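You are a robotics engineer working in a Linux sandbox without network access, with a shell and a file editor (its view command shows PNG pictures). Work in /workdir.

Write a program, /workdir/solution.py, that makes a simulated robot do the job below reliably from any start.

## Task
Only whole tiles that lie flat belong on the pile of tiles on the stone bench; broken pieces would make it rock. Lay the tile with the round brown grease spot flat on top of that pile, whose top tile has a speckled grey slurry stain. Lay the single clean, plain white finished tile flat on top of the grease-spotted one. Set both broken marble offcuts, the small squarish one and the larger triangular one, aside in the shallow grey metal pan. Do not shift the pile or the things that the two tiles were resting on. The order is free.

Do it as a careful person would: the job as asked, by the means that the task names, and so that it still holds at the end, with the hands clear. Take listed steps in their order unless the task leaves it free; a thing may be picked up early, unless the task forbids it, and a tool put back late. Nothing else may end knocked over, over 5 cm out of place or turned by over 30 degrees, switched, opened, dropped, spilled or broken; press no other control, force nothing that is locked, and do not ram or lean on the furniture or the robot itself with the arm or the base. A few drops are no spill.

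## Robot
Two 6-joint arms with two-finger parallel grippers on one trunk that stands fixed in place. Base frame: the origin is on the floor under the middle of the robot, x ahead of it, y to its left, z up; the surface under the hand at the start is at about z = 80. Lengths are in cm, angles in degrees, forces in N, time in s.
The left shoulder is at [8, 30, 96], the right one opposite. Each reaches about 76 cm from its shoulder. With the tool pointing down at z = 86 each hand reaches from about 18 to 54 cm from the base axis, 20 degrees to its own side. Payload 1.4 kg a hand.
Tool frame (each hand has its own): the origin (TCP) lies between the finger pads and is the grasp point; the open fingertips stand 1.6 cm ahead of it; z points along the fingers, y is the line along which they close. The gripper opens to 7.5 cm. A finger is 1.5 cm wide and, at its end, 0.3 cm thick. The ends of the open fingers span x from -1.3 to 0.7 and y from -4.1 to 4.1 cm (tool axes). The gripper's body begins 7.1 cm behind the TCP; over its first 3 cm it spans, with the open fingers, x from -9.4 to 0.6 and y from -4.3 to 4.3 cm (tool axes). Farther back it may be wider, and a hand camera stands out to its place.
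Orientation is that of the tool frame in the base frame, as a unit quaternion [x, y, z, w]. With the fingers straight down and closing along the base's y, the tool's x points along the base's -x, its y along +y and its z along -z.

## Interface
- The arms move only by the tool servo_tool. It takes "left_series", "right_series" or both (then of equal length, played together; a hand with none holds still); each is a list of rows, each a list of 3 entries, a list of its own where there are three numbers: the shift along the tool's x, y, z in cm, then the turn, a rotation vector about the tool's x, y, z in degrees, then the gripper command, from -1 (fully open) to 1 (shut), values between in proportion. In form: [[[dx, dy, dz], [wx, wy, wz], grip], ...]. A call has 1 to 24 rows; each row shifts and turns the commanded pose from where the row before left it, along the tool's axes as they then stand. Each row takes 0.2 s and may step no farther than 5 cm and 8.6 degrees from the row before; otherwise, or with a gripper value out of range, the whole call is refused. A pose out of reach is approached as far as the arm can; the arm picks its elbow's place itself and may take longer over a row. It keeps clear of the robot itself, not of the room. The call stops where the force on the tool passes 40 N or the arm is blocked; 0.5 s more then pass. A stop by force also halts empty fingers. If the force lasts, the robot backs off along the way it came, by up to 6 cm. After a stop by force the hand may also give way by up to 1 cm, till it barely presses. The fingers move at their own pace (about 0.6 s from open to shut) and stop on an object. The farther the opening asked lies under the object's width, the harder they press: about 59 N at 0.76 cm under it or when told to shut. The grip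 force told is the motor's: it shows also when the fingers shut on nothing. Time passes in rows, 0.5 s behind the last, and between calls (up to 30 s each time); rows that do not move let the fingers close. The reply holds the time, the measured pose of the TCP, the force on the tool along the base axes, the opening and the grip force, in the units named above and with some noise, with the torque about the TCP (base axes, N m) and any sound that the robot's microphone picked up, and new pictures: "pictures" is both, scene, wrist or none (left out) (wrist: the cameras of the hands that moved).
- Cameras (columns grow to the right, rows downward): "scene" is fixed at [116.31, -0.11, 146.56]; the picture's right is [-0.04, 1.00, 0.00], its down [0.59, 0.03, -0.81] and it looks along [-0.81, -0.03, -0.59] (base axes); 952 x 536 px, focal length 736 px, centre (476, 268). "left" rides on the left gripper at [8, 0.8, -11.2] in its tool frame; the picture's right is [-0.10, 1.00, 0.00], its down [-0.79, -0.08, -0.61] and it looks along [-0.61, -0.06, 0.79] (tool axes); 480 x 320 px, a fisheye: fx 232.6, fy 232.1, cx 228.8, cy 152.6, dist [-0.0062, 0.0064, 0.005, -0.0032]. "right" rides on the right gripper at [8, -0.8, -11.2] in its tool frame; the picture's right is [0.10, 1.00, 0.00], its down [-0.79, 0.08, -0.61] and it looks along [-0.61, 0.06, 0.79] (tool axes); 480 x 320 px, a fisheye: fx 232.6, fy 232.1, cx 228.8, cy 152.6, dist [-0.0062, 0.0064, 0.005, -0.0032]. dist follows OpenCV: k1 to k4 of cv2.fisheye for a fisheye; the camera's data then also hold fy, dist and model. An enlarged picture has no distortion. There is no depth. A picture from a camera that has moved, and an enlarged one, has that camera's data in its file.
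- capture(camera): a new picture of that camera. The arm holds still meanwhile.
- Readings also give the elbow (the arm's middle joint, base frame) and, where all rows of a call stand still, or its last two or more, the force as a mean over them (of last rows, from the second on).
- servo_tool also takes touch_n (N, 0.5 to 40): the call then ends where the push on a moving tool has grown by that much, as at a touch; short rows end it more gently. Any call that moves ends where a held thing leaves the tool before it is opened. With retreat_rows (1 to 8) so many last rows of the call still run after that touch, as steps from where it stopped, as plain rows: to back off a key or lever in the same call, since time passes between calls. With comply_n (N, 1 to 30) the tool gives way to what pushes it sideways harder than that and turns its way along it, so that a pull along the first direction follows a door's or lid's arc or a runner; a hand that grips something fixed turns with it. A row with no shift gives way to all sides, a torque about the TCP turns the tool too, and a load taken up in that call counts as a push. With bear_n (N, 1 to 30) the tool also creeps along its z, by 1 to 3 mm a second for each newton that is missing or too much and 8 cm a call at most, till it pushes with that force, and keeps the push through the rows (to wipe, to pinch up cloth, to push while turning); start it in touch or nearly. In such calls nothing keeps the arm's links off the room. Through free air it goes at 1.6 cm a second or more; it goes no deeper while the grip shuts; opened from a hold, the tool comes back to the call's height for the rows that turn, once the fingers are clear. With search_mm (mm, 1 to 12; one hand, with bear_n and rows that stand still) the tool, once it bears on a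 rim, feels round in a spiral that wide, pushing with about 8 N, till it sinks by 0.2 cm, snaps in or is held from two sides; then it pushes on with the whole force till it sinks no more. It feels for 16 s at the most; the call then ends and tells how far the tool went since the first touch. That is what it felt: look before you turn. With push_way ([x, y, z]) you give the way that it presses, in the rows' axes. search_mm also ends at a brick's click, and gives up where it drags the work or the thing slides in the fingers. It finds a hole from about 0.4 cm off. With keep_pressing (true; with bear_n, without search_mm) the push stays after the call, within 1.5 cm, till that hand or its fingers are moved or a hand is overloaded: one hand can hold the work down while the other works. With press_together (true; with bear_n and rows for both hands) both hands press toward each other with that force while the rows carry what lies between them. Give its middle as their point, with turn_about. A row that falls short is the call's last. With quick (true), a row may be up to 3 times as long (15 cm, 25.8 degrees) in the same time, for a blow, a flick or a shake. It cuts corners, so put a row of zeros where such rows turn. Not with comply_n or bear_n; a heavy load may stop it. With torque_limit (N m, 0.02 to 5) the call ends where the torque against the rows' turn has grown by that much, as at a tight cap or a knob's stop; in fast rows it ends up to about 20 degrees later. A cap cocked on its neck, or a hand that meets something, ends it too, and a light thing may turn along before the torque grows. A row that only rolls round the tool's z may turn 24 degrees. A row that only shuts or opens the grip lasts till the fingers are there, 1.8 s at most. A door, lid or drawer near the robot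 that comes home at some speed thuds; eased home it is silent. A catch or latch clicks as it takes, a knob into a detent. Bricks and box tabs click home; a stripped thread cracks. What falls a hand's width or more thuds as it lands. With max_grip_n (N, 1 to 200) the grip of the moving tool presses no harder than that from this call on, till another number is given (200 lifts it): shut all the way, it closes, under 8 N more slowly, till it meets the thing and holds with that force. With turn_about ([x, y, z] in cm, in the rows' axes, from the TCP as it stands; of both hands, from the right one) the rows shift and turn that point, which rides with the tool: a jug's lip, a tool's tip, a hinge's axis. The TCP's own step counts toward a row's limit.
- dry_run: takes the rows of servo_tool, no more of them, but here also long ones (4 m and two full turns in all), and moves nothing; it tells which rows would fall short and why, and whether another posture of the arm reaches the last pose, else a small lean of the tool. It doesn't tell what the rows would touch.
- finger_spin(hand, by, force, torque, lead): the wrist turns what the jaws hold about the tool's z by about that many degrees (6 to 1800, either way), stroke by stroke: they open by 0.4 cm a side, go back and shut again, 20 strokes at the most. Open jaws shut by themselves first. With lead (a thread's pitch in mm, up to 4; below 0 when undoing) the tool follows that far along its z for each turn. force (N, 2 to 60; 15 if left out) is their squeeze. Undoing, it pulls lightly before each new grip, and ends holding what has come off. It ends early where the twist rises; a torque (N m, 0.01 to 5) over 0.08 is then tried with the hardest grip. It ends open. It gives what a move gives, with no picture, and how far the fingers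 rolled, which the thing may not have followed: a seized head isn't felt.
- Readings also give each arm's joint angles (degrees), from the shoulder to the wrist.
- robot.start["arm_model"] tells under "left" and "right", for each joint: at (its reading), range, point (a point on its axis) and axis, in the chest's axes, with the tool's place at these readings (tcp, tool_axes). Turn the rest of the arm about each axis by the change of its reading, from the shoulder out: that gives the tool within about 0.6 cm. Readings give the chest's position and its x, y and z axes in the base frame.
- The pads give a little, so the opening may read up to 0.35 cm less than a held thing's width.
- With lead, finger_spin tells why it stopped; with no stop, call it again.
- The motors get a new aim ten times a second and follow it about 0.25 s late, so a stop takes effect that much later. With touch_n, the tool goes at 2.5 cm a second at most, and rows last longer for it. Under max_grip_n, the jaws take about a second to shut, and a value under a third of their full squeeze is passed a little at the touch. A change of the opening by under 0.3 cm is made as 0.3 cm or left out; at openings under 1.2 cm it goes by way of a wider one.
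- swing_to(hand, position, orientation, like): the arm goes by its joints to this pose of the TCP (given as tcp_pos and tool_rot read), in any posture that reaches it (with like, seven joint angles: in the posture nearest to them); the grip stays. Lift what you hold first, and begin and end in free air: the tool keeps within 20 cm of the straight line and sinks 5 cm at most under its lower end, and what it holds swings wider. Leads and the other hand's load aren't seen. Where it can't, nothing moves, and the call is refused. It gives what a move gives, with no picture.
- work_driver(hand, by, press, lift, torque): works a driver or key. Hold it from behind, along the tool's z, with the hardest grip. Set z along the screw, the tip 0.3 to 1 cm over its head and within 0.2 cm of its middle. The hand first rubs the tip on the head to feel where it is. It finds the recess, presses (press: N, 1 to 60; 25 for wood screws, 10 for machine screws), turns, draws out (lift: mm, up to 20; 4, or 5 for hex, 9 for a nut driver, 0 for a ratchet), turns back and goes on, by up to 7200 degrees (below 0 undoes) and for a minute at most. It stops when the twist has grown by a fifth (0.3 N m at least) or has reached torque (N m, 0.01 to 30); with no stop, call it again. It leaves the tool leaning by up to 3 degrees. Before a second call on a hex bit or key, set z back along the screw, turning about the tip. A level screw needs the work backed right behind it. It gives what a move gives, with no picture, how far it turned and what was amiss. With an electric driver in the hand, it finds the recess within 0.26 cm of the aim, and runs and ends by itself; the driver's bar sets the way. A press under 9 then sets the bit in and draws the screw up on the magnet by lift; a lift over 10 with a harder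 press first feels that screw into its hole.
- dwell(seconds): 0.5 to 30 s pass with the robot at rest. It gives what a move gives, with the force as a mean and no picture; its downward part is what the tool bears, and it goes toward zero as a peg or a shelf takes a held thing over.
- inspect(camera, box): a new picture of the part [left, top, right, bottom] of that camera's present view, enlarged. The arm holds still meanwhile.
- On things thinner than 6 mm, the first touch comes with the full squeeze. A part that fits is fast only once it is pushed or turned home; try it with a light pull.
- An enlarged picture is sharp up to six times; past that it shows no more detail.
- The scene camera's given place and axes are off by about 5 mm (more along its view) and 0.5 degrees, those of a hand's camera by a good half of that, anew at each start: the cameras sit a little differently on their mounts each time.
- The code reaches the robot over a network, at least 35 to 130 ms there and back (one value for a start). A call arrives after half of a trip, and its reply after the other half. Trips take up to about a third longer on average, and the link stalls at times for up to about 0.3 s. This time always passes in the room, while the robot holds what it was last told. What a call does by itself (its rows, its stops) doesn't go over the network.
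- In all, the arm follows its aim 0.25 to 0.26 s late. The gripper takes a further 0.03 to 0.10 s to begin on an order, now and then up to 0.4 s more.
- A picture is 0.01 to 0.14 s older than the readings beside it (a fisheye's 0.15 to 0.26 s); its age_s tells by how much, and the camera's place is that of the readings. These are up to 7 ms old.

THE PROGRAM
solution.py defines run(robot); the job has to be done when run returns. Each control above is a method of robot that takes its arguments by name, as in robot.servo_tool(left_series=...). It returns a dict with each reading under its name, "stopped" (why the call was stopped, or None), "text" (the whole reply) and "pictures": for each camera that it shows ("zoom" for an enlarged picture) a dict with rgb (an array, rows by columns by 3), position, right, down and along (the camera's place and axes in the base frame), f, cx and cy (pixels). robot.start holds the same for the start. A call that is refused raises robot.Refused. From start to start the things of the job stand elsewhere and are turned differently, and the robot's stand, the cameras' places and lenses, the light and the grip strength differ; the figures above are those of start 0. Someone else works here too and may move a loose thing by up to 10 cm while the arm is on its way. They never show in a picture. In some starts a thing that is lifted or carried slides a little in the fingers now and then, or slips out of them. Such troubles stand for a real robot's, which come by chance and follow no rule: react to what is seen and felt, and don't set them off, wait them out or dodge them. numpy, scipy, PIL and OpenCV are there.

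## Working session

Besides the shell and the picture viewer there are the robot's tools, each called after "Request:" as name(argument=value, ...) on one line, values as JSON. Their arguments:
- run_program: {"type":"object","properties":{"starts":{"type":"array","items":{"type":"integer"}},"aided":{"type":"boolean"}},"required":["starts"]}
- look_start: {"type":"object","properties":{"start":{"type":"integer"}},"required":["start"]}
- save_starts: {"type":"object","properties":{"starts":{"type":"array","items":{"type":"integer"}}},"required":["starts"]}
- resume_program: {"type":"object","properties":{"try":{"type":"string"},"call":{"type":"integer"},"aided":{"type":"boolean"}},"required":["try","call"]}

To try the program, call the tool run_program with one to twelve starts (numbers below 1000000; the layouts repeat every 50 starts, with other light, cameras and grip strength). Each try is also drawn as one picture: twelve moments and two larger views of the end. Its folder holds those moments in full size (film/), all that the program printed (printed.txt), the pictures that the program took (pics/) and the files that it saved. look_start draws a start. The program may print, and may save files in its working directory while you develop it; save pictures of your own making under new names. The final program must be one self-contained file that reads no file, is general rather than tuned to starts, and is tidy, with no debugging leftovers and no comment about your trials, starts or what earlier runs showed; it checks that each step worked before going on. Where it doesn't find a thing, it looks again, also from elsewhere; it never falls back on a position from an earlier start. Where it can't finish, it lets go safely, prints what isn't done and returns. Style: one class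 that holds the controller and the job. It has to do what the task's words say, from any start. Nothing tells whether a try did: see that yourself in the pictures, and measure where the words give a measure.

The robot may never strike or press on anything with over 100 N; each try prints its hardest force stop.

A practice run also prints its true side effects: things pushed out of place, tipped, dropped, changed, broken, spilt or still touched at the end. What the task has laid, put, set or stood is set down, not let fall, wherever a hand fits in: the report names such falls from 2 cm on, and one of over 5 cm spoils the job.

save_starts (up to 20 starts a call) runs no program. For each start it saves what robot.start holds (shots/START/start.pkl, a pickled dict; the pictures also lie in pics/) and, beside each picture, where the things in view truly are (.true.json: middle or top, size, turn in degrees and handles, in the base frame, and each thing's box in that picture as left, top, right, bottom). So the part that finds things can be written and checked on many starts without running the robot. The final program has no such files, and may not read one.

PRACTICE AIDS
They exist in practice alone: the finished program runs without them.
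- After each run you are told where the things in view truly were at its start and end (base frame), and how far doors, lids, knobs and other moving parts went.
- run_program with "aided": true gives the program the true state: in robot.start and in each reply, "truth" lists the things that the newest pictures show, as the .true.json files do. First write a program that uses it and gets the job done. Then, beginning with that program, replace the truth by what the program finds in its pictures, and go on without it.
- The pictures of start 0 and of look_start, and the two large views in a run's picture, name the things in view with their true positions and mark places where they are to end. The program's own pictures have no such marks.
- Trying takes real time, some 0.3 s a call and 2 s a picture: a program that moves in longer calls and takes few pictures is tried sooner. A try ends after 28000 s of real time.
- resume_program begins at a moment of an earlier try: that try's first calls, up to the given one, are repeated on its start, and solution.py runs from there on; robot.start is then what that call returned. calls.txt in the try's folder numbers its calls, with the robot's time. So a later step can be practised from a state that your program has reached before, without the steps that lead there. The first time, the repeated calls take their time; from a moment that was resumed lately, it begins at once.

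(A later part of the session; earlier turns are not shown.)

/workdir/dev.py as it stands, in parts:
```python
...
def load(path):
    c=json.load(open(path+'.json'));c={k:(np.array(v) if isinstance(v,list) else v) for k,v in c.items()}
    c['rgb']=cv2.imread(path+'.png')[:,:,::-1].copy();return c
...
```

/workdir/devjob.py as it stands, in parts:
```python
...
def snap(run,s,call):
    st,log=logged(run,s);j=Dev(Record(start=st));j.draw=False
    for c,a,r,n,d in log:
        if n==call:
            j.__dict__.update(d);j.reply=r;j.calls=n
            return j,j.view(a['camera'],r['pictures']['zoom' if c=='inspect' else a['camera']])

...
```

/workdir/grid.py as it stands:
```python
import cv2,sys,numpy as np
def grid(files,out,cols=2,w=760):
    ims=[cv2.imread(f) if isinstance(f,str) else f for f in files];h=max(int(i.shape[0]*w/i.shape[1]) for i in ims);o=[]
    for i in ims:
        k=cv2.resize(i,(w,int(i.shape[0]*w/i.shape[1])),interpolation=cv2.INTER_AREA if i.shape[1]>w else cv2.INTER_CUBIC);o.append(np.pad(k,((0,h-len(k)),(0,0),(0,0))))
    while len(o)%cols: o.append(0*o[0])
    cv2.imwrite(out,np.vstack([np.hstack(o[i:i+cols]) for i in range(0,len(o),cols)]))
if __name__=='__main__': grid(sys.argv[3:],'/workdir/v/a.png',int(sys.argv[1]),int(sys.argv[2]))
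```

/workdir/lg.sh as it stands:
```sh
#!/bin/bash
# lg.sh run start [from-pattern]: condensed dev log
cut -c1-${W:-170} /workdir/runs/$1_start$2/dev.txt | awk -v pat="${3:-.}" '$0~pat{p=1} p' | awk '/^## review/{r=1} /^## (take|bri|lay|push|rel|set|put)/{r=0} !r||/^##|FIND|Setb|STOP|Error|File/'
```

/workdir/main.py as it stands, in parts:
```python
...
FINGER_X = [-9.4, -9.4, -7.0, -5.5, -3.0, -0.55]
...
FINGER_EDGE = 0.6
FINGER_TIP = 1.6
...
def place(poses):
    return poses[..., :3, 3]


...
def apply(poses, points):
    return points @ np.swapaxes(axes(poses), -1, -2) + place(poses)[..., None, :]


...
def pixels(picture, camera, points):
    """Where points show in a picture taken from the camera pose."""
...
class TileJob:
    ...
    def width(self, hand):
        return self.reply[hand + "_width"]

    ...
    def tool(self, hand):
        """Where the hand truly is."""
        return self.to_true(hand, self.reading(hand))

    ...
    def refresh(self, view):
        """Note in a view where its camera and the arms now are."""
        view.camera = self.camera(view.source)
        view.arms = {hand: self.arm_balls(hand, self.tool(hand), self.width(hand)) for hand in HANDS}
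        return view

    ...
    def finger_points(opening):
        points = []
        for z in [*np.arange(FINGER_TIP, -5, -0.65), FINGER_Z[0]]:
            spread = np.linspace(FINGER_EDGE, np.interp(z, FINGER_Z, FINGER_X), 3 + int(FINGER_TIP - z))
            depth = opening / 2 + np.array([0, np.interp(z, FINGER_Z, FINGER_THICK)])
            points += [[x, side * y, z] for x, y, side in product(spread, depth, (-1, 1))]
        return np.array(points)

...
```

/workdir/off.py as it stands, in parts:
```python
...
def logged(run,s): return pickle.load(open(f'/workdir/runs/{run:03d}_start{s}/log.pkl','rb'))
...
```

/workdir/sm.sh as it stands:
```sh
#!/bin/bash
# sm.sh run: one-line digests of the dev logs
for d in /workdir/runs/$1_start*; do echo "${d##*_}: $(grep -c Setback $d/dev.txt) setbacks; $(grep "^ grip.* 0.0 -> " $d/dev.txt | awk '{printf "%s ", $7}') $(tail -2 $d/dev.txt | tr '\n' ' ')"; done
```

```bash
cd /workdir; ls runs; ls runs/019_start10 | head -30; ./lg.sh 019 10 | head -120
```

```text
003_start0
004_start0
004_start50
005_start0
005_start3
005_start5
006_start0
007_start0
007_start3
008_start10
008_start12
008_start14
008_start19
008_start2
008_start25
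008_start28
008_start39
008_start5
008_start7
008_start8
008_start9
009_start0
009_start2
010_start0
010_start14
010_start19
010_start25
010_start3
010_start6
011_start1
012_start1
012_start16
012_start18
012_start19
012_start4
012_start5
014_start10
014_start12
014_start18
014_start39
014_start56
014_start61
014_start63
014_start64
014_start66
014_start7
015_start18
016_start18
017_start18
018_start18
019_start10
019_start12
019_start25
019_start39
019_start56
019_start61
019_start63
019_start64
019_start66
019_start7
020_start61
calls.txt
dev.txt
film
film.png
log.pkl
o0029_left.jpg
o0029_right.jpg
o0029_scene.jpg
o0032_scene.jpg
o0033_scene.jpg
o0034_scene.jpg
o0037_right.jpg
o0040_right.jpg
o0044_right.jpg
o0047_right.jpg
o0061_left.jpg
o0064_left.jpg
o0067_left.jpg
o0070_left.jpg
o0073_right.jpg
o0076_right.jpg
o0079_right.jpg
o0080_scene.jpg
o0083_left.jpg
o0086_left.jpg
o0090_left.jpg
o0094_left.jpg
o0101_left.jpg
o0104_left.jpg
o0119_left.jpg
 reach left call 1 [ 37.34  30.14 100.  ] miss [ 0.04  0.11 -0.31  0.    0.2   0.23] F [2.8, -1.6, -0.4] w 7.49
 reach right call 2 [ 37.53 -29.91 100.  ] miss [ 0.03  0.   -0.18 -0.    0.08 -0.  ] F [-0.6, -0.5, -2.4] w 7.49
 reach right call 4 [ 30. -44. 102.] miss [ 0.01  0.04  0.    0.01  0.05 -0.43] F [3.0, -1.2, 2.1] w 7.49
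 reach left call 6 [ 44.  20. 108.] miss [-0.02  0.11  0.09  0.33 -0.15  0.33] F [-0.2, -1.0, -0.3] w 7.49
 reach left call 9 [ 37.   9. 103.] miss [ 0.08  0.03 -0.03  0.01 -0.15  0.13] F [1.5, -1.2, 1.9] w 7.49
 reach left call 12 [ 34.  30. 101.] miss [ 0.05 -0.01  0.06 -0.34 -0.29 -0.01] F [1.3, 0.6, 0.8] w 7.49
 reach left call 15 [ 30.  44. 102.] miss [-0.06 -0.11 -0.18 -0.12  0.28 -0.18] F [1.4, 0.5, 2.4] w 7.49
 reach right call 18 [ 44. -20. 108.] miss [ 0.08  0.01 -0.01  0.31 -0.09 -0.06] F [-5.2, 0.5, -3.8] w 7.49
 reach right call 21 [ 37.  -9. 103.] miss [-0.04 -0.08  0.02 -0.16  0.06 -0.28] F [-2.5, -1.6, -2.4] w 7.49
 reach right call 24 [ 34. -30. 101.] miss [-0.03 -0.02  0.04 -0.01  0.28  0.23] F [-4.0, 0.8, -2.3] w 7.49
 reach right call 27 [ 30. -44. 102.] miss [ 0.12 -0.02  0.13  0.04 -0.19 -0.19] F [1.8, -1.7, 2.8] w 7.49
 obs 29 l d0.8 0 0.64 
 obs 29 l d0.2 1 0.90 
 obs 29 l d0.7 2 0.90 
 obs 29 l d0.4 0 0.91 
 obs 29 l d0.4 1 1.00 
 obs 29 l d0.2 2 0.65 
 obs 29 l d0.2 0 0.86 
 obs 29 l d0.1 1 0.82 
 obs 29 l d0.1 2 0.89 
 obs 29 l d0.1 1 0.98 
 obs 29 l d0.3 2 0.67 
 obs 29 r d0.4 0 0.94 
 obs 29 r d0.2 1 1.00 
 obs 29 r d0.2 2 0.94 
 obs 29 r d0.4 0 1.00 
 obs 29 r d0.1 1 1.00 
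 obs 29 r d0.0 2 0.74 
 obs 29 r d0.0 0 1.00 
 obs 29 r d0.1 1 0.90 
 obs 29 r d0.0 2 0.67 
 obs 29 r d0.2 0 1.00 
 obs 29 s  0 0.80 
 obs 29 s  1 1.00 
 obs 29 s  2 0.79 
 obs 32 s  0 1.00 
 obs 32 s  1 1.00 
 obs 32 s  2 0.91 
FIND pan 32 9 True [ 1.2  -0.65  0.  ]/0.0
FIND triangular offcut 32 9 True [-0.7 -1.1  0. ]/-1.0
FIND small offcut 32 9 True [-0.1  1.   0. ]/1.0
 obs 33 s  rack 0.82 [ 0.23 -0.18 -0.61]/0.5
 obs 34 s  wheel 0.63 [ 0.24 -0.   -0.46]/-0.5
## bring 34 t=27 ['triangular offcut']
## take_offcut 34 t=27 ['triangular offcut']
 reach right call 36 [ 45.74 -30.36  90.18] miss [-0.16 -0.07 -0.19  0.12  0.34 -0.14] F [-2.3, 0.7, -3.2] w 7.49
 obs 37 r d0.3 grea 0.84 [ 0.19  0.1  -1.19]/0.1 | fini 0.52 [ 0.09  0.23 -1.04]/-0.5 | pile 0.71 [ 0.25  0.1  -1.11]/-0.2
 obs 37 r d0.2 rack 0.85 [ 0.07 -0.14 -0.62]/0.0
 obs 37 r d0.0 wheel 0.96 [ 0.23  0.01 -0.46]/-0.5
 obs 37 r d0.3 tria 1.00 [-0.97 -1.1  -0.07]/-0.8
 reach right call 39 [ 48.7  -29.67  85.71] miss [ 0.16 -0.06  0.15 -0.09 -0.48  0.11] F [1.3, -0.7, 2.0] w 7.49
 obs 40 r d0.0 grea 0.86 [ 0.21  0.1  -0.73]/0.1 | fini 0.86 [ 0.1   0.23 -0.59]/-0.5
 obs 40 r d0.1 rack 0.92 [ 0.06 -0.12 -0.57]/-0.2
 obs 40 r d0.0 wheel 0.56 [ 0.23  0.03 -0.46]/-0.5
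 obs 40 r d0.2 tria 0.80 [-0.72 -1.02 -0.14]/-0.6
 reach right call 43 [ 48.95 -29.6   83.64] miss [-0.05 -0.03 -0.1  -0.24  0.03 -0.19] F [1.3, -0.2, -1.4] w 7.49
 obs 44 r d0.0 grea 0.62 [ 0.18  0.07 -0.54]/0.1 | fini 0.87 [ 0.08  0.2  -0.41]/-0.5
 obs 44 r d0.1 rack 0.76 [-0.   -0.14 -0.5 ]/-0.5
 obs 44 r d0.0 wheel 0.30 [ 0.18  0.06 -0.46]/-0.5
 obs 44 r d0.0 tria 0.50 [-0.72 -1.02 -0.15]/-0.6
 reach right call 46 [ 48.95 -29.6   81.64] miss [-0.02  0.06  0.06  0.1  -0.1   0.1 ] F [-0.2, 0.1, 2.0] w 7.49
 obs 47 r d0.0 grea 0.50 [ 0.17  0.07 -0.56]/0.1 | fini 0.85 [ 0.08  0.2  -0.43]/-0.5
 obs 47 r d0.1 rack 0.94 [-0.01 -0.15 -0.5 ]/-0.6
 obs 47 r d0.0 wheel 0.40 [ 0.18  0.04 -0.46]/-0.5
 obs 47 r d0.0 tria 0.38 [-0.71 -1.01 -0.15]/-0.6
 reach right call 49 [ 48.96 -29.58  81.64] miss [-0.02  0.03 -0.04 -0.03  0.11 -0.01] F [0.1, 0.7, -2.6] w 7.49
 grip right call 53 0.0 -> 0.0 43.3 moved [ 0.32  0.07  0.69 -0.05 -1.12  0.12] F [1.2, 0.0, 0.0]
Setback: the fingers did not close on the triangular offcut
 grip right call 55 2.0 -> 1.99 0.1 moved [-0.08 -0.01 -0.05  0.03  0.15 -0.12] F [0.3, 0.0, 1.1]
## review 56 t=82 []
FIND pan 80 8 True [ 0.7  -0.15  0.  ]/0.0
FIND triangular offcut 80 8 True [-0.9 -1.   0. ]/-4.0
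## bring 80 t=107 ['small offcut']
## take_offcut 80 t=107 ['small offcut']
 reach left call 82 [35.09 10.88 91.08] miss [ 0.05 -0.08 -0.03  0.15 -0.38  0.2 ] F [-2.4, 2.1, -1.4] w 5.49
 obs 83 l d0.2 pile 0.86 [ 0.2   0.14 -0.49]/-0.3
 obs 83 l d0.2 smal 0.94 [-0.05  0.28 -0.16]/-1.6
 reach left call 85 [35.49 11.73 85.67] miss [ 0.12 -0.02 -0.03 -0.05 -0.    0.07] F [0.6, -1.0, -0.1] w 5.49
 obs 86 l d0.1 pile 0.95 [ 0.19  0.13 -0.49]/-0.3
 obs 86 l d0.1 smal 1.00 [-0.05  0.28 -0.15]/-1.6
 reach left call 89 [35.5  11.73 83.68] miss [ 0.06 -0.09 -0.06 -0.27 -0.05  0.24] F [4.3, -1.0, -0.8] w 5.49
 obs 90 l d0.1 pile 0.98 [ 0.19  0.13 -0.5 ]/-0.3
 obs 90 l d0.1 smal 0.97 [-0.05  0.26 -0.16]/-1.6
 reach left call 93 [35.5  11.72 81.67] miss [-0.04  0.02 -0.01 -0.15  0.07 -0.08] F [-3.0, 2.6, 1.4] w 5.49
 obs 94 l d0.1 pile 0.85 [ 0.2   0.13 -0.5 ]/-0.3
 obs 94 l d0.0 smal 0.75 [-0.05  0.26 -0.16]/-1.5
 reach left call 95 [35.49 11.72 81.67] miss [-0.06 -0.01 -0.09  0.24  0.16 -0.13] F [-2.6, 2.5, -0.5] w 5.49
 grip left call 99 0.0 -> 2.52 55.8 moved [ 0.05  0.01 -0.    0.06 -0.11  0.15] F [-1.3, 0.7, -0.4]
 reach left call 100 [35.48 11.72 85.74] miss [ 0.    0.   -0.13  0.2   0.13  0.02] F [0.6, 0.5, -3.1] w 2.52
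 obs 101 l d0.1 pile 0.93 [ 0.19  0.13 -0.5 ]/-0.3
 obs 101 l d0.0 smal 0.54 [-0.07  0.31 -0.16]/1.6
 reach left call 103 [39.59 -0.36 86.04] miss [ 0.01  0.01  0.03 -0.14 -0.03 -0.1 ] F [-5.1, 4.4, -1.0] w 2.52
 obs 104 l d0.3 grea 0.74 [ 0.11  0.15 -0.57]/-0.3 | fini 0.49 [ 0.39  0.2  -0.41]/-0.6
 obs 104 l d0.1 rack 0.89 [ 0.1  -0.18 -0.3 ]/0.3
 obs 104 l d0.1 wheel 0.95 [ 0.26  0.06 -0.46]/-0.5
 obs 104 l d0.0 smal 0.94 [ 0.29  0.38 -0.71]/0.3 tilt 3.0/0
 obs 104 l d0.0 tria 0.42 [-0.9 -1.   0. ]/-4.0
FIND confirm pan 105 True [-0.7   0.45  0.  ]/-1.5
## set_offcut_down 105 t=149 ['small offcut']
 reach left call 107 [37.99  0.26 86.32] miss [ 0.08 -0.05  0.06 -0.02  0.1   0.13] F [4.1, -4.4, -0.3] w 2.52
 reach left call 109 [37.99  0.26 84.32] miss [-0.08  0.08 -0.12  0.19  0.13  0.38] F [-4.7, 4.2, -0.8] w 2.52
 reach left call 112 [37.99  0.26 82.32] miss [ 0.08 -0.04  0.19 -0.15  0.3   0.01] F [-7.0, 4.9, -1.7] w 2.52
 grip left call 114 3.92 -> 3.92 0.1 moved [ 0.04 -0.03  0.05 -0.08 -0.13 -0.37] F [-0.9, 0.3, 0.0]
 reach left call 116 [37.99  0.26 86.32] miss [ 0.08  0.04  0.13  0.1  -0.01  0.14] F [-1.0, 1.2, -2.0] w 3.92
 reach left call 118 [37.29  0.1  91.77] miss [-0.    0.02  0.14  0.01 -0.12 -0.09] F [-3.4, 1.7, -0.9] w 3.92
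 obs 119 l d0.1 grea 0.82 [ 0.11  0.16 -0.6 ]/-0.2 | fini 0.94 [ 0.38  0.21 -0.43]/-0.6
 obs 119 l d0.0 rack 0.94 [ 0.12 -0.19 -0.29]/0.2
 obs 119 l d0.1 wheel 1.00 [ 0.25  0.08 -0.46]/-0.5
 obs 119 l d0.1 smal 0.94 [-0.16  0.48 -0.18]/-1.6
 obs 119 l d0.0 tria 0.35 [-0.9 -1.   0. ]/-4.0
## bring 119 t=162 ['grease-spotted tile']
## take_tile 119 t=162 ['grease-spotted tile']
 reach left call 121 [ 30.  44. 102.] miss [-0.17 -0.13 -0.06 -0.04  0.05  0.06] F [-1.5, 1.3, -1.3] w 3.92
 reach right call 123 [47.8  -5.39 95.48] miss [ 0.   -0.04 -0.05 -0.48  0.07 -0.06] F [-2.0, -0.6, 1.9] w 4.3
 obs 124 r d0.3 grea 0.74 [ 0.16  0.15 -0.62]/-0.3 | fini 0.25 [ 0.45  0.2  -0.47]/-0.7 | pile 1.00 [ 0.25  0.12 -0.56]/-0.3
 obs 124 r d0.0 rack 0.89 [ 0.16 -0.2  -0.29]/0.2
 obs 124 r d0.2 smal 1.00 [-0.16  0.38 -0.18]/-1.1
 reach right call 127 [47.83 -5.38 87.49] miss [-0.02  0.02 -0.03 -0.12 -0.06 -0.01] F [-2.2, -2.3, 3.2] w 4.3
 obs 128 r d0.2 grea 0.88 [ 0.17  0.15 -0.62]/-0.4
 obs 128 r d0.1 rack 1.00 [ 0.16 -0.18 -0.29]/0.0
```

```bash
cd /workdir; ./lg.sh 019 12 | grep -n -B14 -A4 "did not close" | cut -c1-170; cat > t42.py <<'E'
from devjob import *
import sys
for s,call in ((10,47),):
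    j,v=snap('019',s,call)
    o=j.things['triangular offcut'];h=v.source
    print(np.round(np.linalg.inv(o.pose)@j.tool(h),2))
    print(j.T['triangular offcut'])
    p=j.finger_points(7.5);p=apply(j.tool(h),p);print(np.sort(p[:,2])[:8])
E
timeout 100 python t42.py; python grid.py 2 700 runs/019_start10/o0044_right.jpg runs/019_start10/o0047_right.jpg
```

```text
95- reach left call 85 [41.3   5.17 85.6 ] miss [ 0.07  0.03 -0.08  0.17  0.1   0.09] F [-2.9, 1.8, 0.7] w 4.5
96- obs 86 l d0.0 grea 1.00 [ 0.57 -0.11 -0.29]/0.0
97- obs 86 l d0.1 tria 0.96 [-0.32 -0.6  -0.13]/-0.6
98- obs 86 l d0.1 smal 0.94 [ 0.08 -0.14 -0.07]/-0.7
99- reach left call 89 [41.3   5.16 83.6 ] miss [-0.06  0.1  -0.09  0.13  0.39  0.16] F [-1.2, 1.4, 0.5] w 4.5
100- obs 90 l d0.0 grea 0.70 [ 0.57 -0.11 -0.29]/0.0
101- obs 90 l d0.1 tria 0.85 [-0.31 -0.6  -0.13]/-0.7
102- obs 90 l d0.1 smal 0.81 [ 0.1  -0.14 -0.09]/-0.5
103- reach left call 93 [41.31  5.16 81.58] miss [ 0.01  0.06 -0.07  0.06  0.01  0.05] F [-0.7, 0.4, -3.2] w 4.5
104- obs 94 l d0.0 grea 0.65 [ 0.57 -0.11 -0.28]/0.0
105- obs 94 l d0.0 tria 0.03 [-0.32 -0.6  -0.12]/-0.7
106- obs 94 l d0.1 smal 0.60 [ 0.1  -0.14 -0.1 ]/-0.5
107- reach left call 96 [41.32  5.16 81.57] miss [ 0.12  0.07  0.07  0.09 -0.19 -0.01] F [-2.6, 0.9, -1.0] w 4.5
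108- grip left call 100 0.0 -> 0.0 40.0 moved [ 0.16 -0.03  0.14 -0.09 -0.07  0.11] F [-1.4, 0.2, 0.6]
109:Setback: the fingers did not close on the small offcut
110- grip left call 102 2.0 -> 2.0 0.0 moved [ 0.01  0.   -0.   -0.   -0.    0.  ] F [-1.6, 0.0, -0.6]
111-## review 103 t=145 []
112-FIND pan 125 8 True [0.75 0.25 0.  ]/3.0
113-FIND small offcut 125 8 True [ 0.1 -0.1  0. ]/3.0Traceback (most recent call last):
  File "/workdir/t42.py", line 4, in <module>
    j,v=snap('019',s,call)
        ~~~~^^^^^^^^^^^^^^
  File "/workdir/devjob.py", line 73, in snap
    st,log=logged(run,s);j=Dev(Record(start=st));j.draw=False
           ~~~~~~^^^^^^^
  File "/workdir/off.py", line 29, in logged
    def logged(run,s): return pickle.load(open(f'/workdir/runs/{run:03d}_start{s}/log.pkl','rb'))
                                                               ^^^^^^^^^
ValueError: Unknown format code 'd' for object of type 'str'
```

View /workdir/v/a.png

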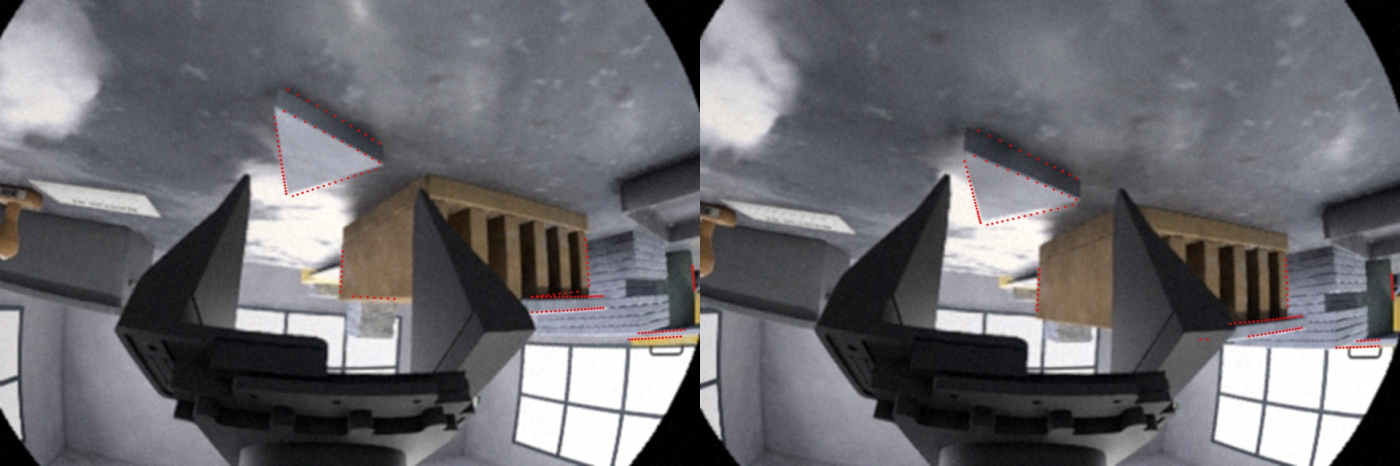

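```bash
cd /workdir; cat off.py; cat > t42.py <<'E'
from devjob import *
from grid import grid
ims=[]
for s,call in ((10,47),(12,94),(10,94),(39,None),(56,None),(7,None)):
    if call is None:
        st,log=logged(19,s); call=[n for c,a,r,n,d in log if c=='capture'][12]
    j,v=snap(19,s,call);h=v.source
    if h=='scene': continue
    j.refresh(v)
    w=j.width(h)
    pts=np.array([[x,sd*(w/2+d),FINGER_TIP] for x in (FINGER_EDGE,FINGER_X[-1]) for sd in(-1,1) for d in (0,.3)]+[[FINGER_EDGE,sd*w/2,z] for sd in(-1,1) for z in (0,-1.5,-3)])
    px=pixels(v.picture,v.camera,apply(j.tool(h),pts))
    x0,y0=130,90;S=4
    im=cv2.resize(np.clip((v.picture['rgb'][y0:y0+130,x0:x0+200,::-1]/255.)**.6*255,0,255).astype(np.uint8),None,fx=S,fy=S,interpolation=cv2.INTER_CUBIC)
    for p in px: cv2.circle(im,tuple(int(k) for k in ((p+.5-[x0,y0])*S)),2,(0,0,255),-1)
    cv2.putText(im,'%d %d %s'%(s,call,h),(5,20),0,.7,(0,255,255),2);ims.append(im)
    print(s,call,h,np.round(place(j.arms[h].mount),2),np.round(j.state[j.arms[h].mount_slot],2),np.round(j.state[j.arms[h].slot][17:20],2))
grid(ims,'v/a.png',2,760)
E
timeout 300 python t42.py
```

```text
from main import *
import pickle,json,time,sys
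np.set_printoptions(precision=int(__import__("os").environ.get("PR",2)),suppress=True,linewidth=170)
def start(s): return pickle.load(open(f'/workdir/shots/{s}/start.pkl','rb'))
def truth(s):
    d={}
    for t in json.load(open(f'/workdir/shots/{s}/pics/000_scene.true.json'))['things']:
        n={'slurry-stained tile':'pile','settling pan':'pan','drying rack':'rack','spare polishing wheel':'wheel'}.get(t['name'],t['name'])
        if n=='marble offcut': n='small offcut' if t['size'][0]<5 else 'triangular offcut'
        d[n]=t
    return d
def job(s): return TileJob(Record(start=start(s)))
def overlay(j,view,things,k=2):
    im=cv2.resize(view.picture['rgb'][:,:,::-1],None,fx=k,fy=k,interpolation=cv2.INTER_CUBIC);cam=j.camera(view.source)
    for t in things:
        rows=j.edge_points(view,t)
        for u in pixels(view.picture,cam,apply(j.where(t),rows[:,0])): cv2.circle(im,tuple(((u+.5)*k*16-8).astype(int)),16,(0,0,255),-1,cv2.LINE_AA,4)
    return im
def inject(j,T,dev=None):
    g=lambda n:pose(T[n]['centre'][:2]+[T[n]['foot_top_z'][1]],turn(T[n]['yaw']*UP))
    r=pose(rotation=turn(-90*UP));d=dev or [.02,.02,.02,.02,.02,.05]
    for n in('pile','grease-spotted tile','finished tile'):
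        j.add_thing(n,'marble',TILE,11. if n=='pile' else 1.,levelled(g(n)@r),d,.49)
    j.add_thing('rack','rack',RACK,7.,g('rack')@r,d);j.add_thing('wheel','wheel',WHEEL,12.5,g('wheel'),d)
    j.add_thing('pan','pan',PAN,2.2,g('pan')@r,d)
def parked(j):
    for h in HANDS:
        p=j.rest_pose(h);j.reply={**j.reply,h+'_tcp_pos':place(p),h+'_tool_rot':Rotation.from_matrix(axes(p)).as_quat()}
def logged(run,s): return pickle.load(open(f'/workdir/runs/{run:03d}_start{s}/log.pkl','rb'))
S8=[2,5,7,8,9,10,12,14,19,25,28,39]
10 47 right [  8.01  -0.74 -11.19] [ 0.11 -0.   -0.02 -0.17 -0.05  0.04] [ 0.04  0.01 -0.01]
12 94 left [  8.07   0.76 -11.24] [-0.01  0.06  0.1   0.16  0.07 -0.01] [-0.    0.02  0.04]
10 94 left [  8.03   0.74 -11.24] [ 0.04  0.05  0.01  0.21  0.2  -0.03] [0.01 0.02 0.01]
39 49 left [  8.03   0.82 -11.23] [-0.03 -0.05 -0.05 -0.11  0.02  0.09] [-0.01 -0.02 -0.02]
56 48 right [  7.99  -0.78 -11.19] [ 0.04  0.15  0.06 -0.05 -0.06 -0.09] [0.01 0.06 0.02]
7 49 left [  8.04   0.84 -11.27] [-0.01  0.08  0.02  0.02 -0.01 -0.06] [-0.    0.03  0.01]
```

View /workdir/v/a.png

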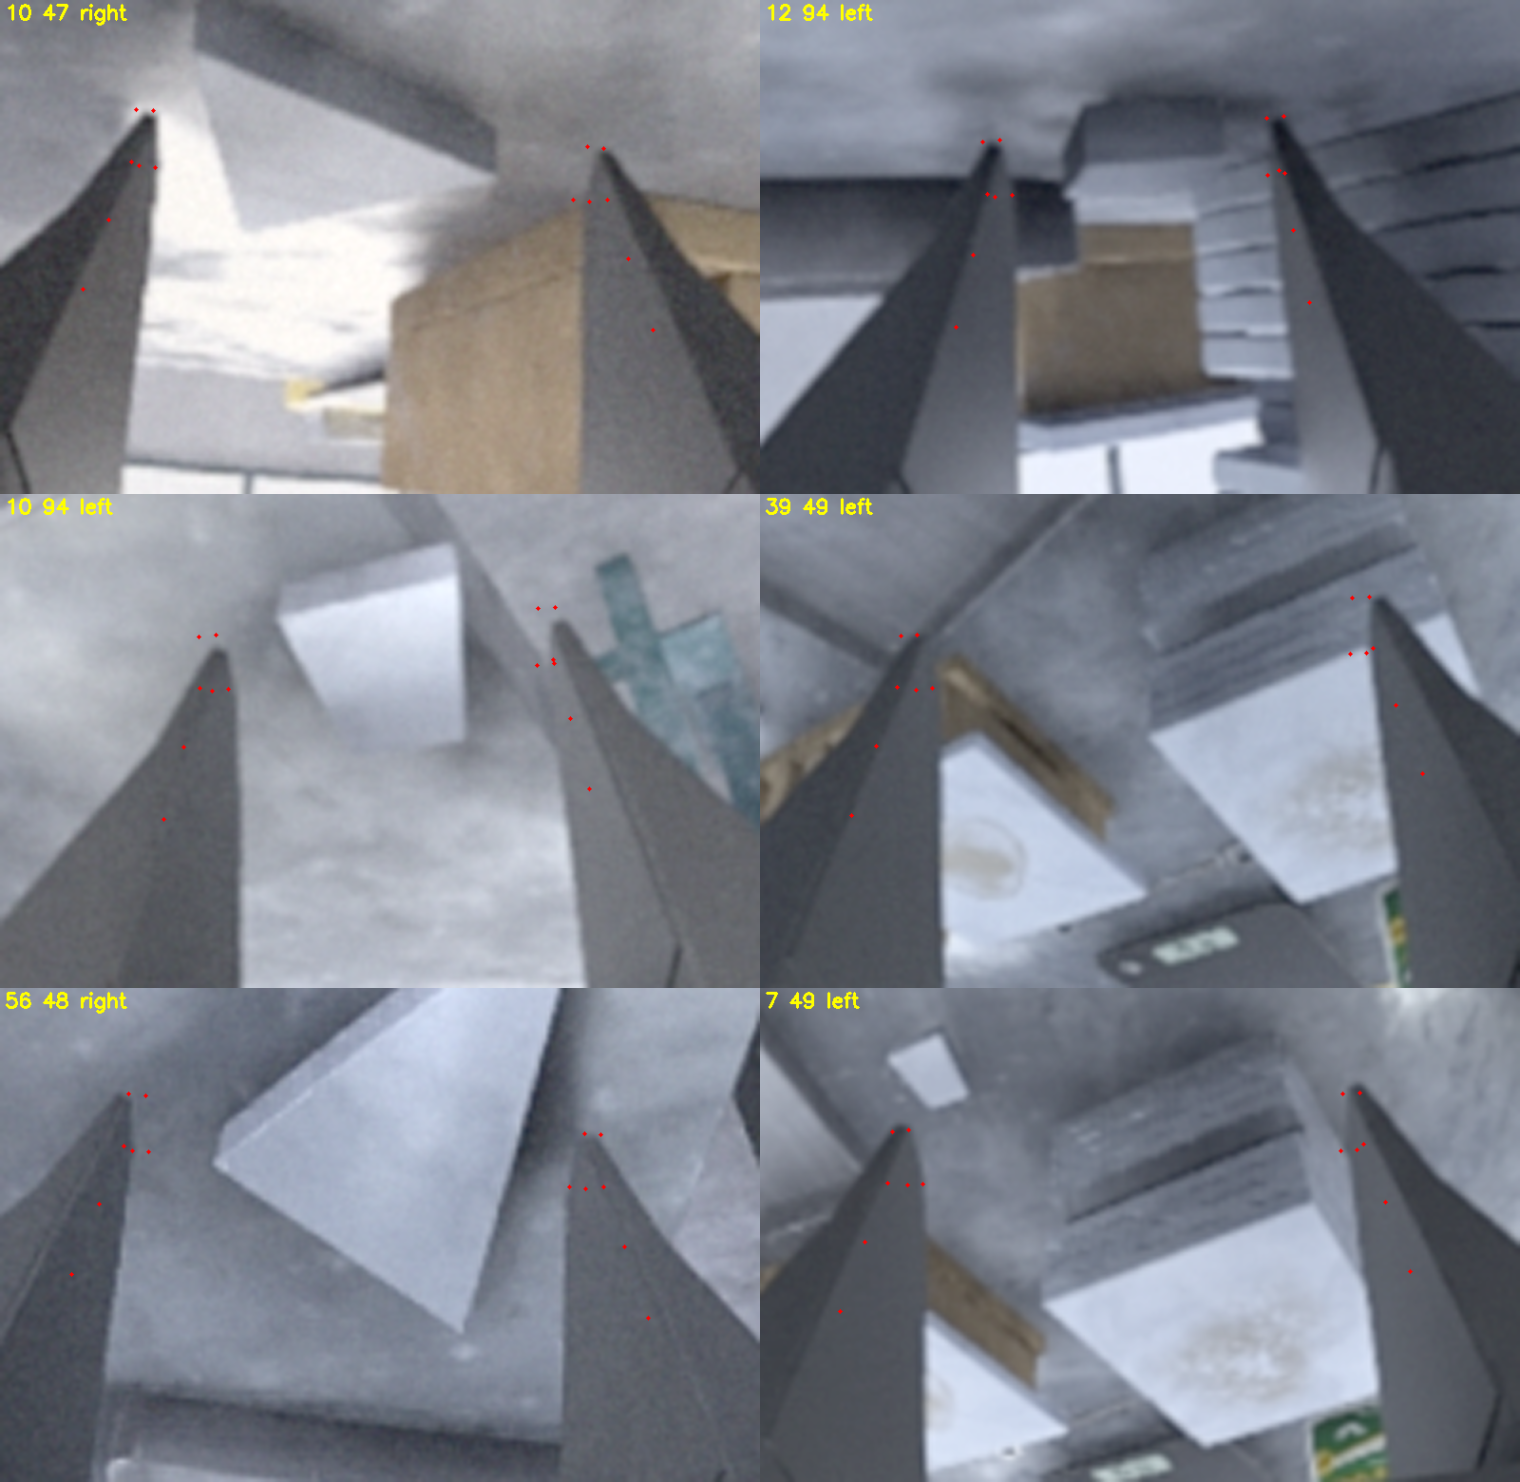

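```bash
cd /workdir; sed -n 95,103p runs/019_start12/calls.txt | cut -c1-260; cat > t43.py <<'E'
from devjob import *
for s,call,name in ((10,47,'triangular offcut'),(12,94,'small offcut')):
    j,v=snap(19,s,call);h=v.source;o=j.things[name];T=j.tool(h)
    print(s,'tool z',T[:3,2],'x',T[:3,0],'pitch',np.degrees(np.arcsin(-T[2,2])))
    print(np.linalg.inv(o.pose)@T)
    for x in(.6,-.55): print('tip',apply(np.linalg.inv(o.pose)@T,np.array([[x,sd*j.width(h)/2,1.6] for sd in(-1,1)])))
    print(j.T[name])
    st,log=logged(19,s)
    for c,a,r,n,d in log:
        if call<n<call+40 and name in d['T']: print(n,d['T'][name]['centre'],d['T'][name]['yaw'])
    soft=pickle.load(open(f'runs/019_start{s}/soft.pkl','rb'))
    for k in soft:
        if call<k[0]<call+8: print(k[0],k[5],k[2]-k[3])
E
timeout 300 python t43.py
```

```text
95 134.6 s servo_tool
96 135.4 s servo_tool
97 136.6 s servo_tool
98 138.5 s servo_tool
99 139.7 s servo_tool
100 140.9 s servo_tool
101 142.0 s dwell
102 143.2 s servo_tool
103 145.0 s servo_tool
10 tool z [ 0.59  0.13 -0.8 ] x [-0.78 -0.17 -0.6 ] pitch 52.883801539536314
[[-0.8  -0.    0.6  -1.29]
 [-0.    1.    0.    0.88]
 [-0.6   0.   -0.8   0.85]
 [ 0.    0.    0.    1.  ]]
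tip [[-0.8  -2.86 -0.79]
 [-0.81  4.63 -0.78]]
tip [[ 0.12 -2.86 -0.1 ]
 [ 0.11  4.63 -0.09]]
{'name': 'marble offcut', 'centre': [51.1, -29.1, 80.5], 'size': [9.9, 4.9, 1.0], 'yaw': 13.0, 'tilt': 0, 'foot_top_z': [80.0, 81.0]}
61 [55.7, -26.2, 80.5] 4.0
64 [55.7, -26.2, 80.5] 4.0
67 [55.7, -26.2, 80.5] 4.0
70 [55.7, -26.2, 80.5] 4.0
73 [55.7, -26.2, 80.5] 4.0
76 [55.7, -26.2, 80.5] 4.0
79 [55.7, -26.2, 80.5] 4.0
80 [55.7, -26.2, 80.5] 4.0
83 [55.7, -26.2, 80.5] 4.0
86 [55.7, -26.2, 80.5] 4.0
48 [ 48.93 -29.63  81.4 ] [-0.13  0.32 -0.46  0.17  0.24  0.26]
49 [ 48.94 -29.55  81.6 ] [ 0.04 -0.84  0.16 -0.07 -0.11  0.01]
50 [ 48.97 -29.44  81.62] [-0.13 -0.87  0.26 -0.14 -0.17 -0.02]
51 [ 49.05 -29.51  81.85] [-0.   -0.49  0.08  0.13 -0.09 -0.05]
52 [ 49.12 -29.48  82.  ] [ 0.   -0.35  0.23 -0.03  0.08  0.03]
53 [ 49.27 -29.49  82.29] [-0.06  0.02  0.23  0.13 -0.12  0.04]
12 tool z [ 0.43 -0.61 -0.67] x [-0.39  0.55 -0.74] pitch 42.05907197289367
[[-0.65 -0.24  0.72 -0.86]
 [-0.16  0.97  0.18 -0.39]
 [-0.74  0.   -0.67  0.59]
 [ 0.    0.    0.    1.  ]]
tip [[ 0.44 -2.39 -0.92]
 [-0.63  1.99 -0.92]]
tip [[ 1.18 -2.2  -0.07]
 [ 0.12  2.17 -0.07]]
{'name': 'marble offcut', 'centre': [41.9, 4.7, 80.5], 'size': [4.0, 2.9, 1.0], 'yaw': -68.0, 'tilt': 0, 'foot_top_z': [80.0, 81.0]}
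106 [43.5, 2.5, 80.5] -57.0
109 [43.5, 2.5, 80.5] -57.0
112 [43.5, 2.5, 80.5] -57.0
115 [43.5, 2.5, 80.5] -57.0
118 [43.5, 2.5, 80.5] -57.0
121 [43.5, 2.5, 80.5] -57.0
124 [43.5, 2.5, 80.5] -57.0
125 [43.5, 2.5, 80.5] -57.0
128 [43.5, 2.5, 80.5] -57.0
132 [43.5, 2.5, 80.5] -57.0
95 [41.25  5.04 81.61] [-0.04 -0.1  -0.69  0.33  0.05  0.21]
96 [41.44  5.23 81.64] [-0.21  0.1  -0.52  0.2   0.09  0.04]
97 [41.56  5.23 81.72] [-0.11  0.07 -0.06 -0.39  0.15  0.08]
98 [41.61  5.2  81.76] [-0.12  0.09 -0.16 -0.02  0.1  -0.01]
99 [41.59  5.2  81.77] [-0.14  0.14 -0.21 -0.02  0.09 -0.02]
100 [41.6   5.2  81.77] [-0.13  0.13 -0.18 -0.03  0.09 -0.02]
```

```bash
cd /workdir; W=200 ./lg.sh 019 61 'take_tile.*finished' | head -48; ./sm.sh 019; cat runs/019_start61/printed.txt | tail -20
```

```text
## take_tile 167 t=226 ['finished tile']
 reach right call 169 [ 45.61  23.77 100.81] miss [ 0.11 -0.05 -0.08  0.01 -0.14  0.04] F [1.4, 4.4, 1.2] w 3.15
 obs 170 r d0.1 grea 1.00 [ 0.2  -0.25 -0.32]/-0.4 | fini 0.67 [ 0.12 -0.12 -0.18]/0.0
 obs 170 r d0.0 wheel 1.00 [ 0.17 -0.19 -0.04]/-0.0
 obs 170 r d0.0 smal 1.00 [ 0.02 -0.41 -0.17]/-0.3
 reach right call 173 [45.62 23.78 92.83] miss [-0.13  0.13 -0.17  0.07  0.11  0.14] F [-1.2, -5.1, 1.0] w 3.15
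 obs 174 r d0.1 grea 0.80 [ 0.19 -0.25 -0.32]/-0.3 | fini 0.64 [ 0.13 -0.12 -0.17]/0.0
 obs 174 r d0.1 wheel 1.00 [ 0.17 -0.18 -0.04]/-0.0
 reach right call 175 [47.01 23.82 92.67] miss [ 0.08 -0.2  -0.11 -0.49  0.09 -0.36] F [-6.5, -10.3, 3.7] w 3.15
 reach right call 176 [48.57 23.8  92.75] miss [-0.02  0.01  0.1   0.12  0.15  0.02] F [-5.9, -9.1, 4.4] w 3.15
 reach right call 177 [50.13 23.78 92.83] miss [ 0.09 -0.01  0.07  0.14 -0.15  0.29] F [-6.9, -12.9, 3.4] w 3.15
 obs 178 r d0.1 grea 1.00 [ 0.18 -0.24 -0.33]/-0.3 | fini 1.00 [ 0.12 -0.12 -0.16]/0.0
 obs 178 r d0.0 wheel 0.94 [ 0.18 -0.18 -0.04]/-0.0
 grip right call 184 0.0 -> 0.99 36.1 moved [ 0.03  0.11  0.11  0.11 -0.11  0.  ] F [-2.5, -3.5, 1.0]
 bear right call 185 1.0 moved [ 0.31  0.39  0.76  1.05 -0.48 -0.2 ] F [-5.5, -9.0, -1.5] 36.3
## lay_tile 185 t=260 ['finished tile']
 reach right call 187 [50.59 24.26 97.28] miss [ 0.06  0.02  0.15  0.11 -0.    0.12] F [9.0, 16.8, -8.7] w 0.99
 obs 188 s  fini 0.70 [ 0.64 -0.13 -0.2 ]/2.2 tilt 1.9/1
 obs 189 r d0.0 grea 0.25 [ 0.18 -0.24 -0.33]/-0.3
 obs 189 r d0.0 wheel 1.00 [ 0.18 -0.18 -0.14]/-0.0
 obs 189 r d0.0 fini 0.77 [ 0.56 -0.02 -0.28]/2.2 tilt 1.9/1
   STOPPED 190 stopped in row 6 (right hand): the held thing left the tool; the commanded pose is now the measured one
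Setback: the right hand was stopped: stopped in row 6 (right hand): the held thing left the tool; the commanded pose is now the measured one
## review 191 t=265 []
FIND pan 216 8 True [-0.1 -0.1  0. ]/0.0
FIND triangular offcut 216 8 True [-0. -1.  0.]/-1.0
FIND finished tile 216 8 True [ -1.39 -16.25   6.55]/-17.0 tilt 0.0/63
## bring 216 t=294 ['triangular offcut']
## rake_offcut 216 t=294 ['triangular offcut']
 reach right call 218 [ 52.67 -36.61  89.72] miss [ 0.05 -0.05 -0.01  0.15 -0.1  -0.14] F [-0.9, -0.6, 1.3] w 1.4
 obs 219 r d0.1 grea 0.76 [ 0.21 -0.35 -0.35]/-0.1 | fini 0.28 [ -1.39 -16.25   6.55]/-17.0 tilt 0.0/63
 obs 219 r d0.2 rack 0.63 [ 0.17 -0.63 -0.11]/0.3
 obs 219 r d0.1 tria 0.98 [-0.48 -0.94 -0.01]/-0.4
 reach right call 221 [ 51.81 -36.55  90.23] miss [ 0.02  0.04 -0.08  0.03  0.15  0.15] F [1.0, 0.1, -1.5] w 1.4
 obs 222 r d0.1 rack 0.67 [ 0.2  -0.63 -0.1 ]/0.3
 obs 222 r d0.0 tria 1.00 [-0.51 -0.98 -0.  ]/-0.4
 reach right call 224 [ 55.21 -37.87  86.16] miss [ 0.04  0.04  0.1   0.1  -0.07  0.12] F [-4.4, 1.5, 0.7] w 1.4
 obs 225 r d0.0 rack 0.50 [ 0.2  -0.63 -0.1 ]/0.3
 obs 225 r d0.0 tria 1.00 [-0.51 -0.98 -0.  ]/-0.5
 reach right call 227 [ 55.21 -37.86  84.15] miss [ 0.06  0.05  0.02  0.17 -0.1  -0.07] F [2.0, 0.2, 1.9] w 1.4
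 obs 228 r d0.1 rack 0.96 [ 0.21 -0.63 -0.1 ]/0.3
 obs 228 r d0.1 tria 1.00 [-0.51 -0.98 -0.02]/-0.5
 reach right call 229 [ 55.21 -37.87  82.14] miss [-0.1   0.05 -0.04  0.05 -0.01  0.14] F [0.2, -0.7, 2.4] w 1.4
 obs 230 r d0.0 rack 1.00 [ 0.21 -0.63 -0.1 ]/0.3
 obs 230 r d0.1 tria 0.95 [-0.5  -0.99 -0.02]/-0.4
 reach right call 231 [ 55.22 -37.87  82.14] miss [-0.06 -0.02 -0.09 -0.05  0.29 -0.02] F [-1.0, -0.9, 0.5] w 1.4
 reach right call 232 [ 53.97 -36.85  82.04] miss [ 0.11 -0.22 -0.07 -0.12 -0.49  0.19] F [6.8, -1.4, -2.3] w 1.4
 reach right call 233 [ 52.78 -35.8   82.04] miss [ 0.2  -0.01  0.12  0.06 -0.27 -0.13] F [4.2, -0.1, -1.0] w 1.4
start10: 1 setbacks; 0.0 2.52 0.98 0.98 4.79  Done. END calls 347 t=438 cpu 100 
start12: 2 setbacks; 4.78 0.0 0.98 0.99 2.66  Done. END calls 366 t=513 cpu 147 
start25: 3 setbacks; 4.79 3.5 0.98 0.98  Done. END calls 361 t=472 cpu 114 
start39: 3 setbacks; 2.55 0.99 0.99 4.78  Done. END calls 410 t=526 cpu 123 
start56: 3 setbacks; 4.8 0.99 0.99 4.8 2.53 2.37  Done. END calls 414 t=580 cpu 152 
start61: 21 setbacks; 2.55 0.99 0.99 4.81  Not done: finished tile END calls 764 t=1074 cpu 379 
start63: 1 setbacks; 4.81 2.62 0.99 0.99 2.52  Done. END calls 308 t=411 cpu 109 
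start64: 2 setbacks; 4.8 0.97 0.97 3.52  Done. END calls 351 t=461 cpu 119 
start66: 0 setbacks; 4.8 3.48 0.98 0.98  Done. END calls 260 t=339 cpu 86 
start7: 1 setbacks; 2.68 0.99 0.99 4.81  Done. END calls 306 t=413 cpu 103 
Setback: no way to pinch the finished tile
Setback: no way to pinch the finished tile
Setback: no way to pinch the finished tile
Setback: no way to pinch the finished tile
Setback: no way to pinch the finished tile
Setback: no way to pinch the finished tile
Setback: no way to pinch the finished tile
Setback: no way to pinch the finished tile
Setback: no way to pinch the finished tile
Setback: no way to pinch the finished tile
Setback: no way to pinch the finished tile
Setback: no way to pinch the finished tile
Setback: no way to pinch the finished tile
Setback: no way to pinch the finished tile
Setback: no way to pinch the finished tile
Setback: no way to pinch the finished tile
Setback: no way to pinch the finished tile
Not done: finished tile
END calls 764 t=1074 cpu 379
```

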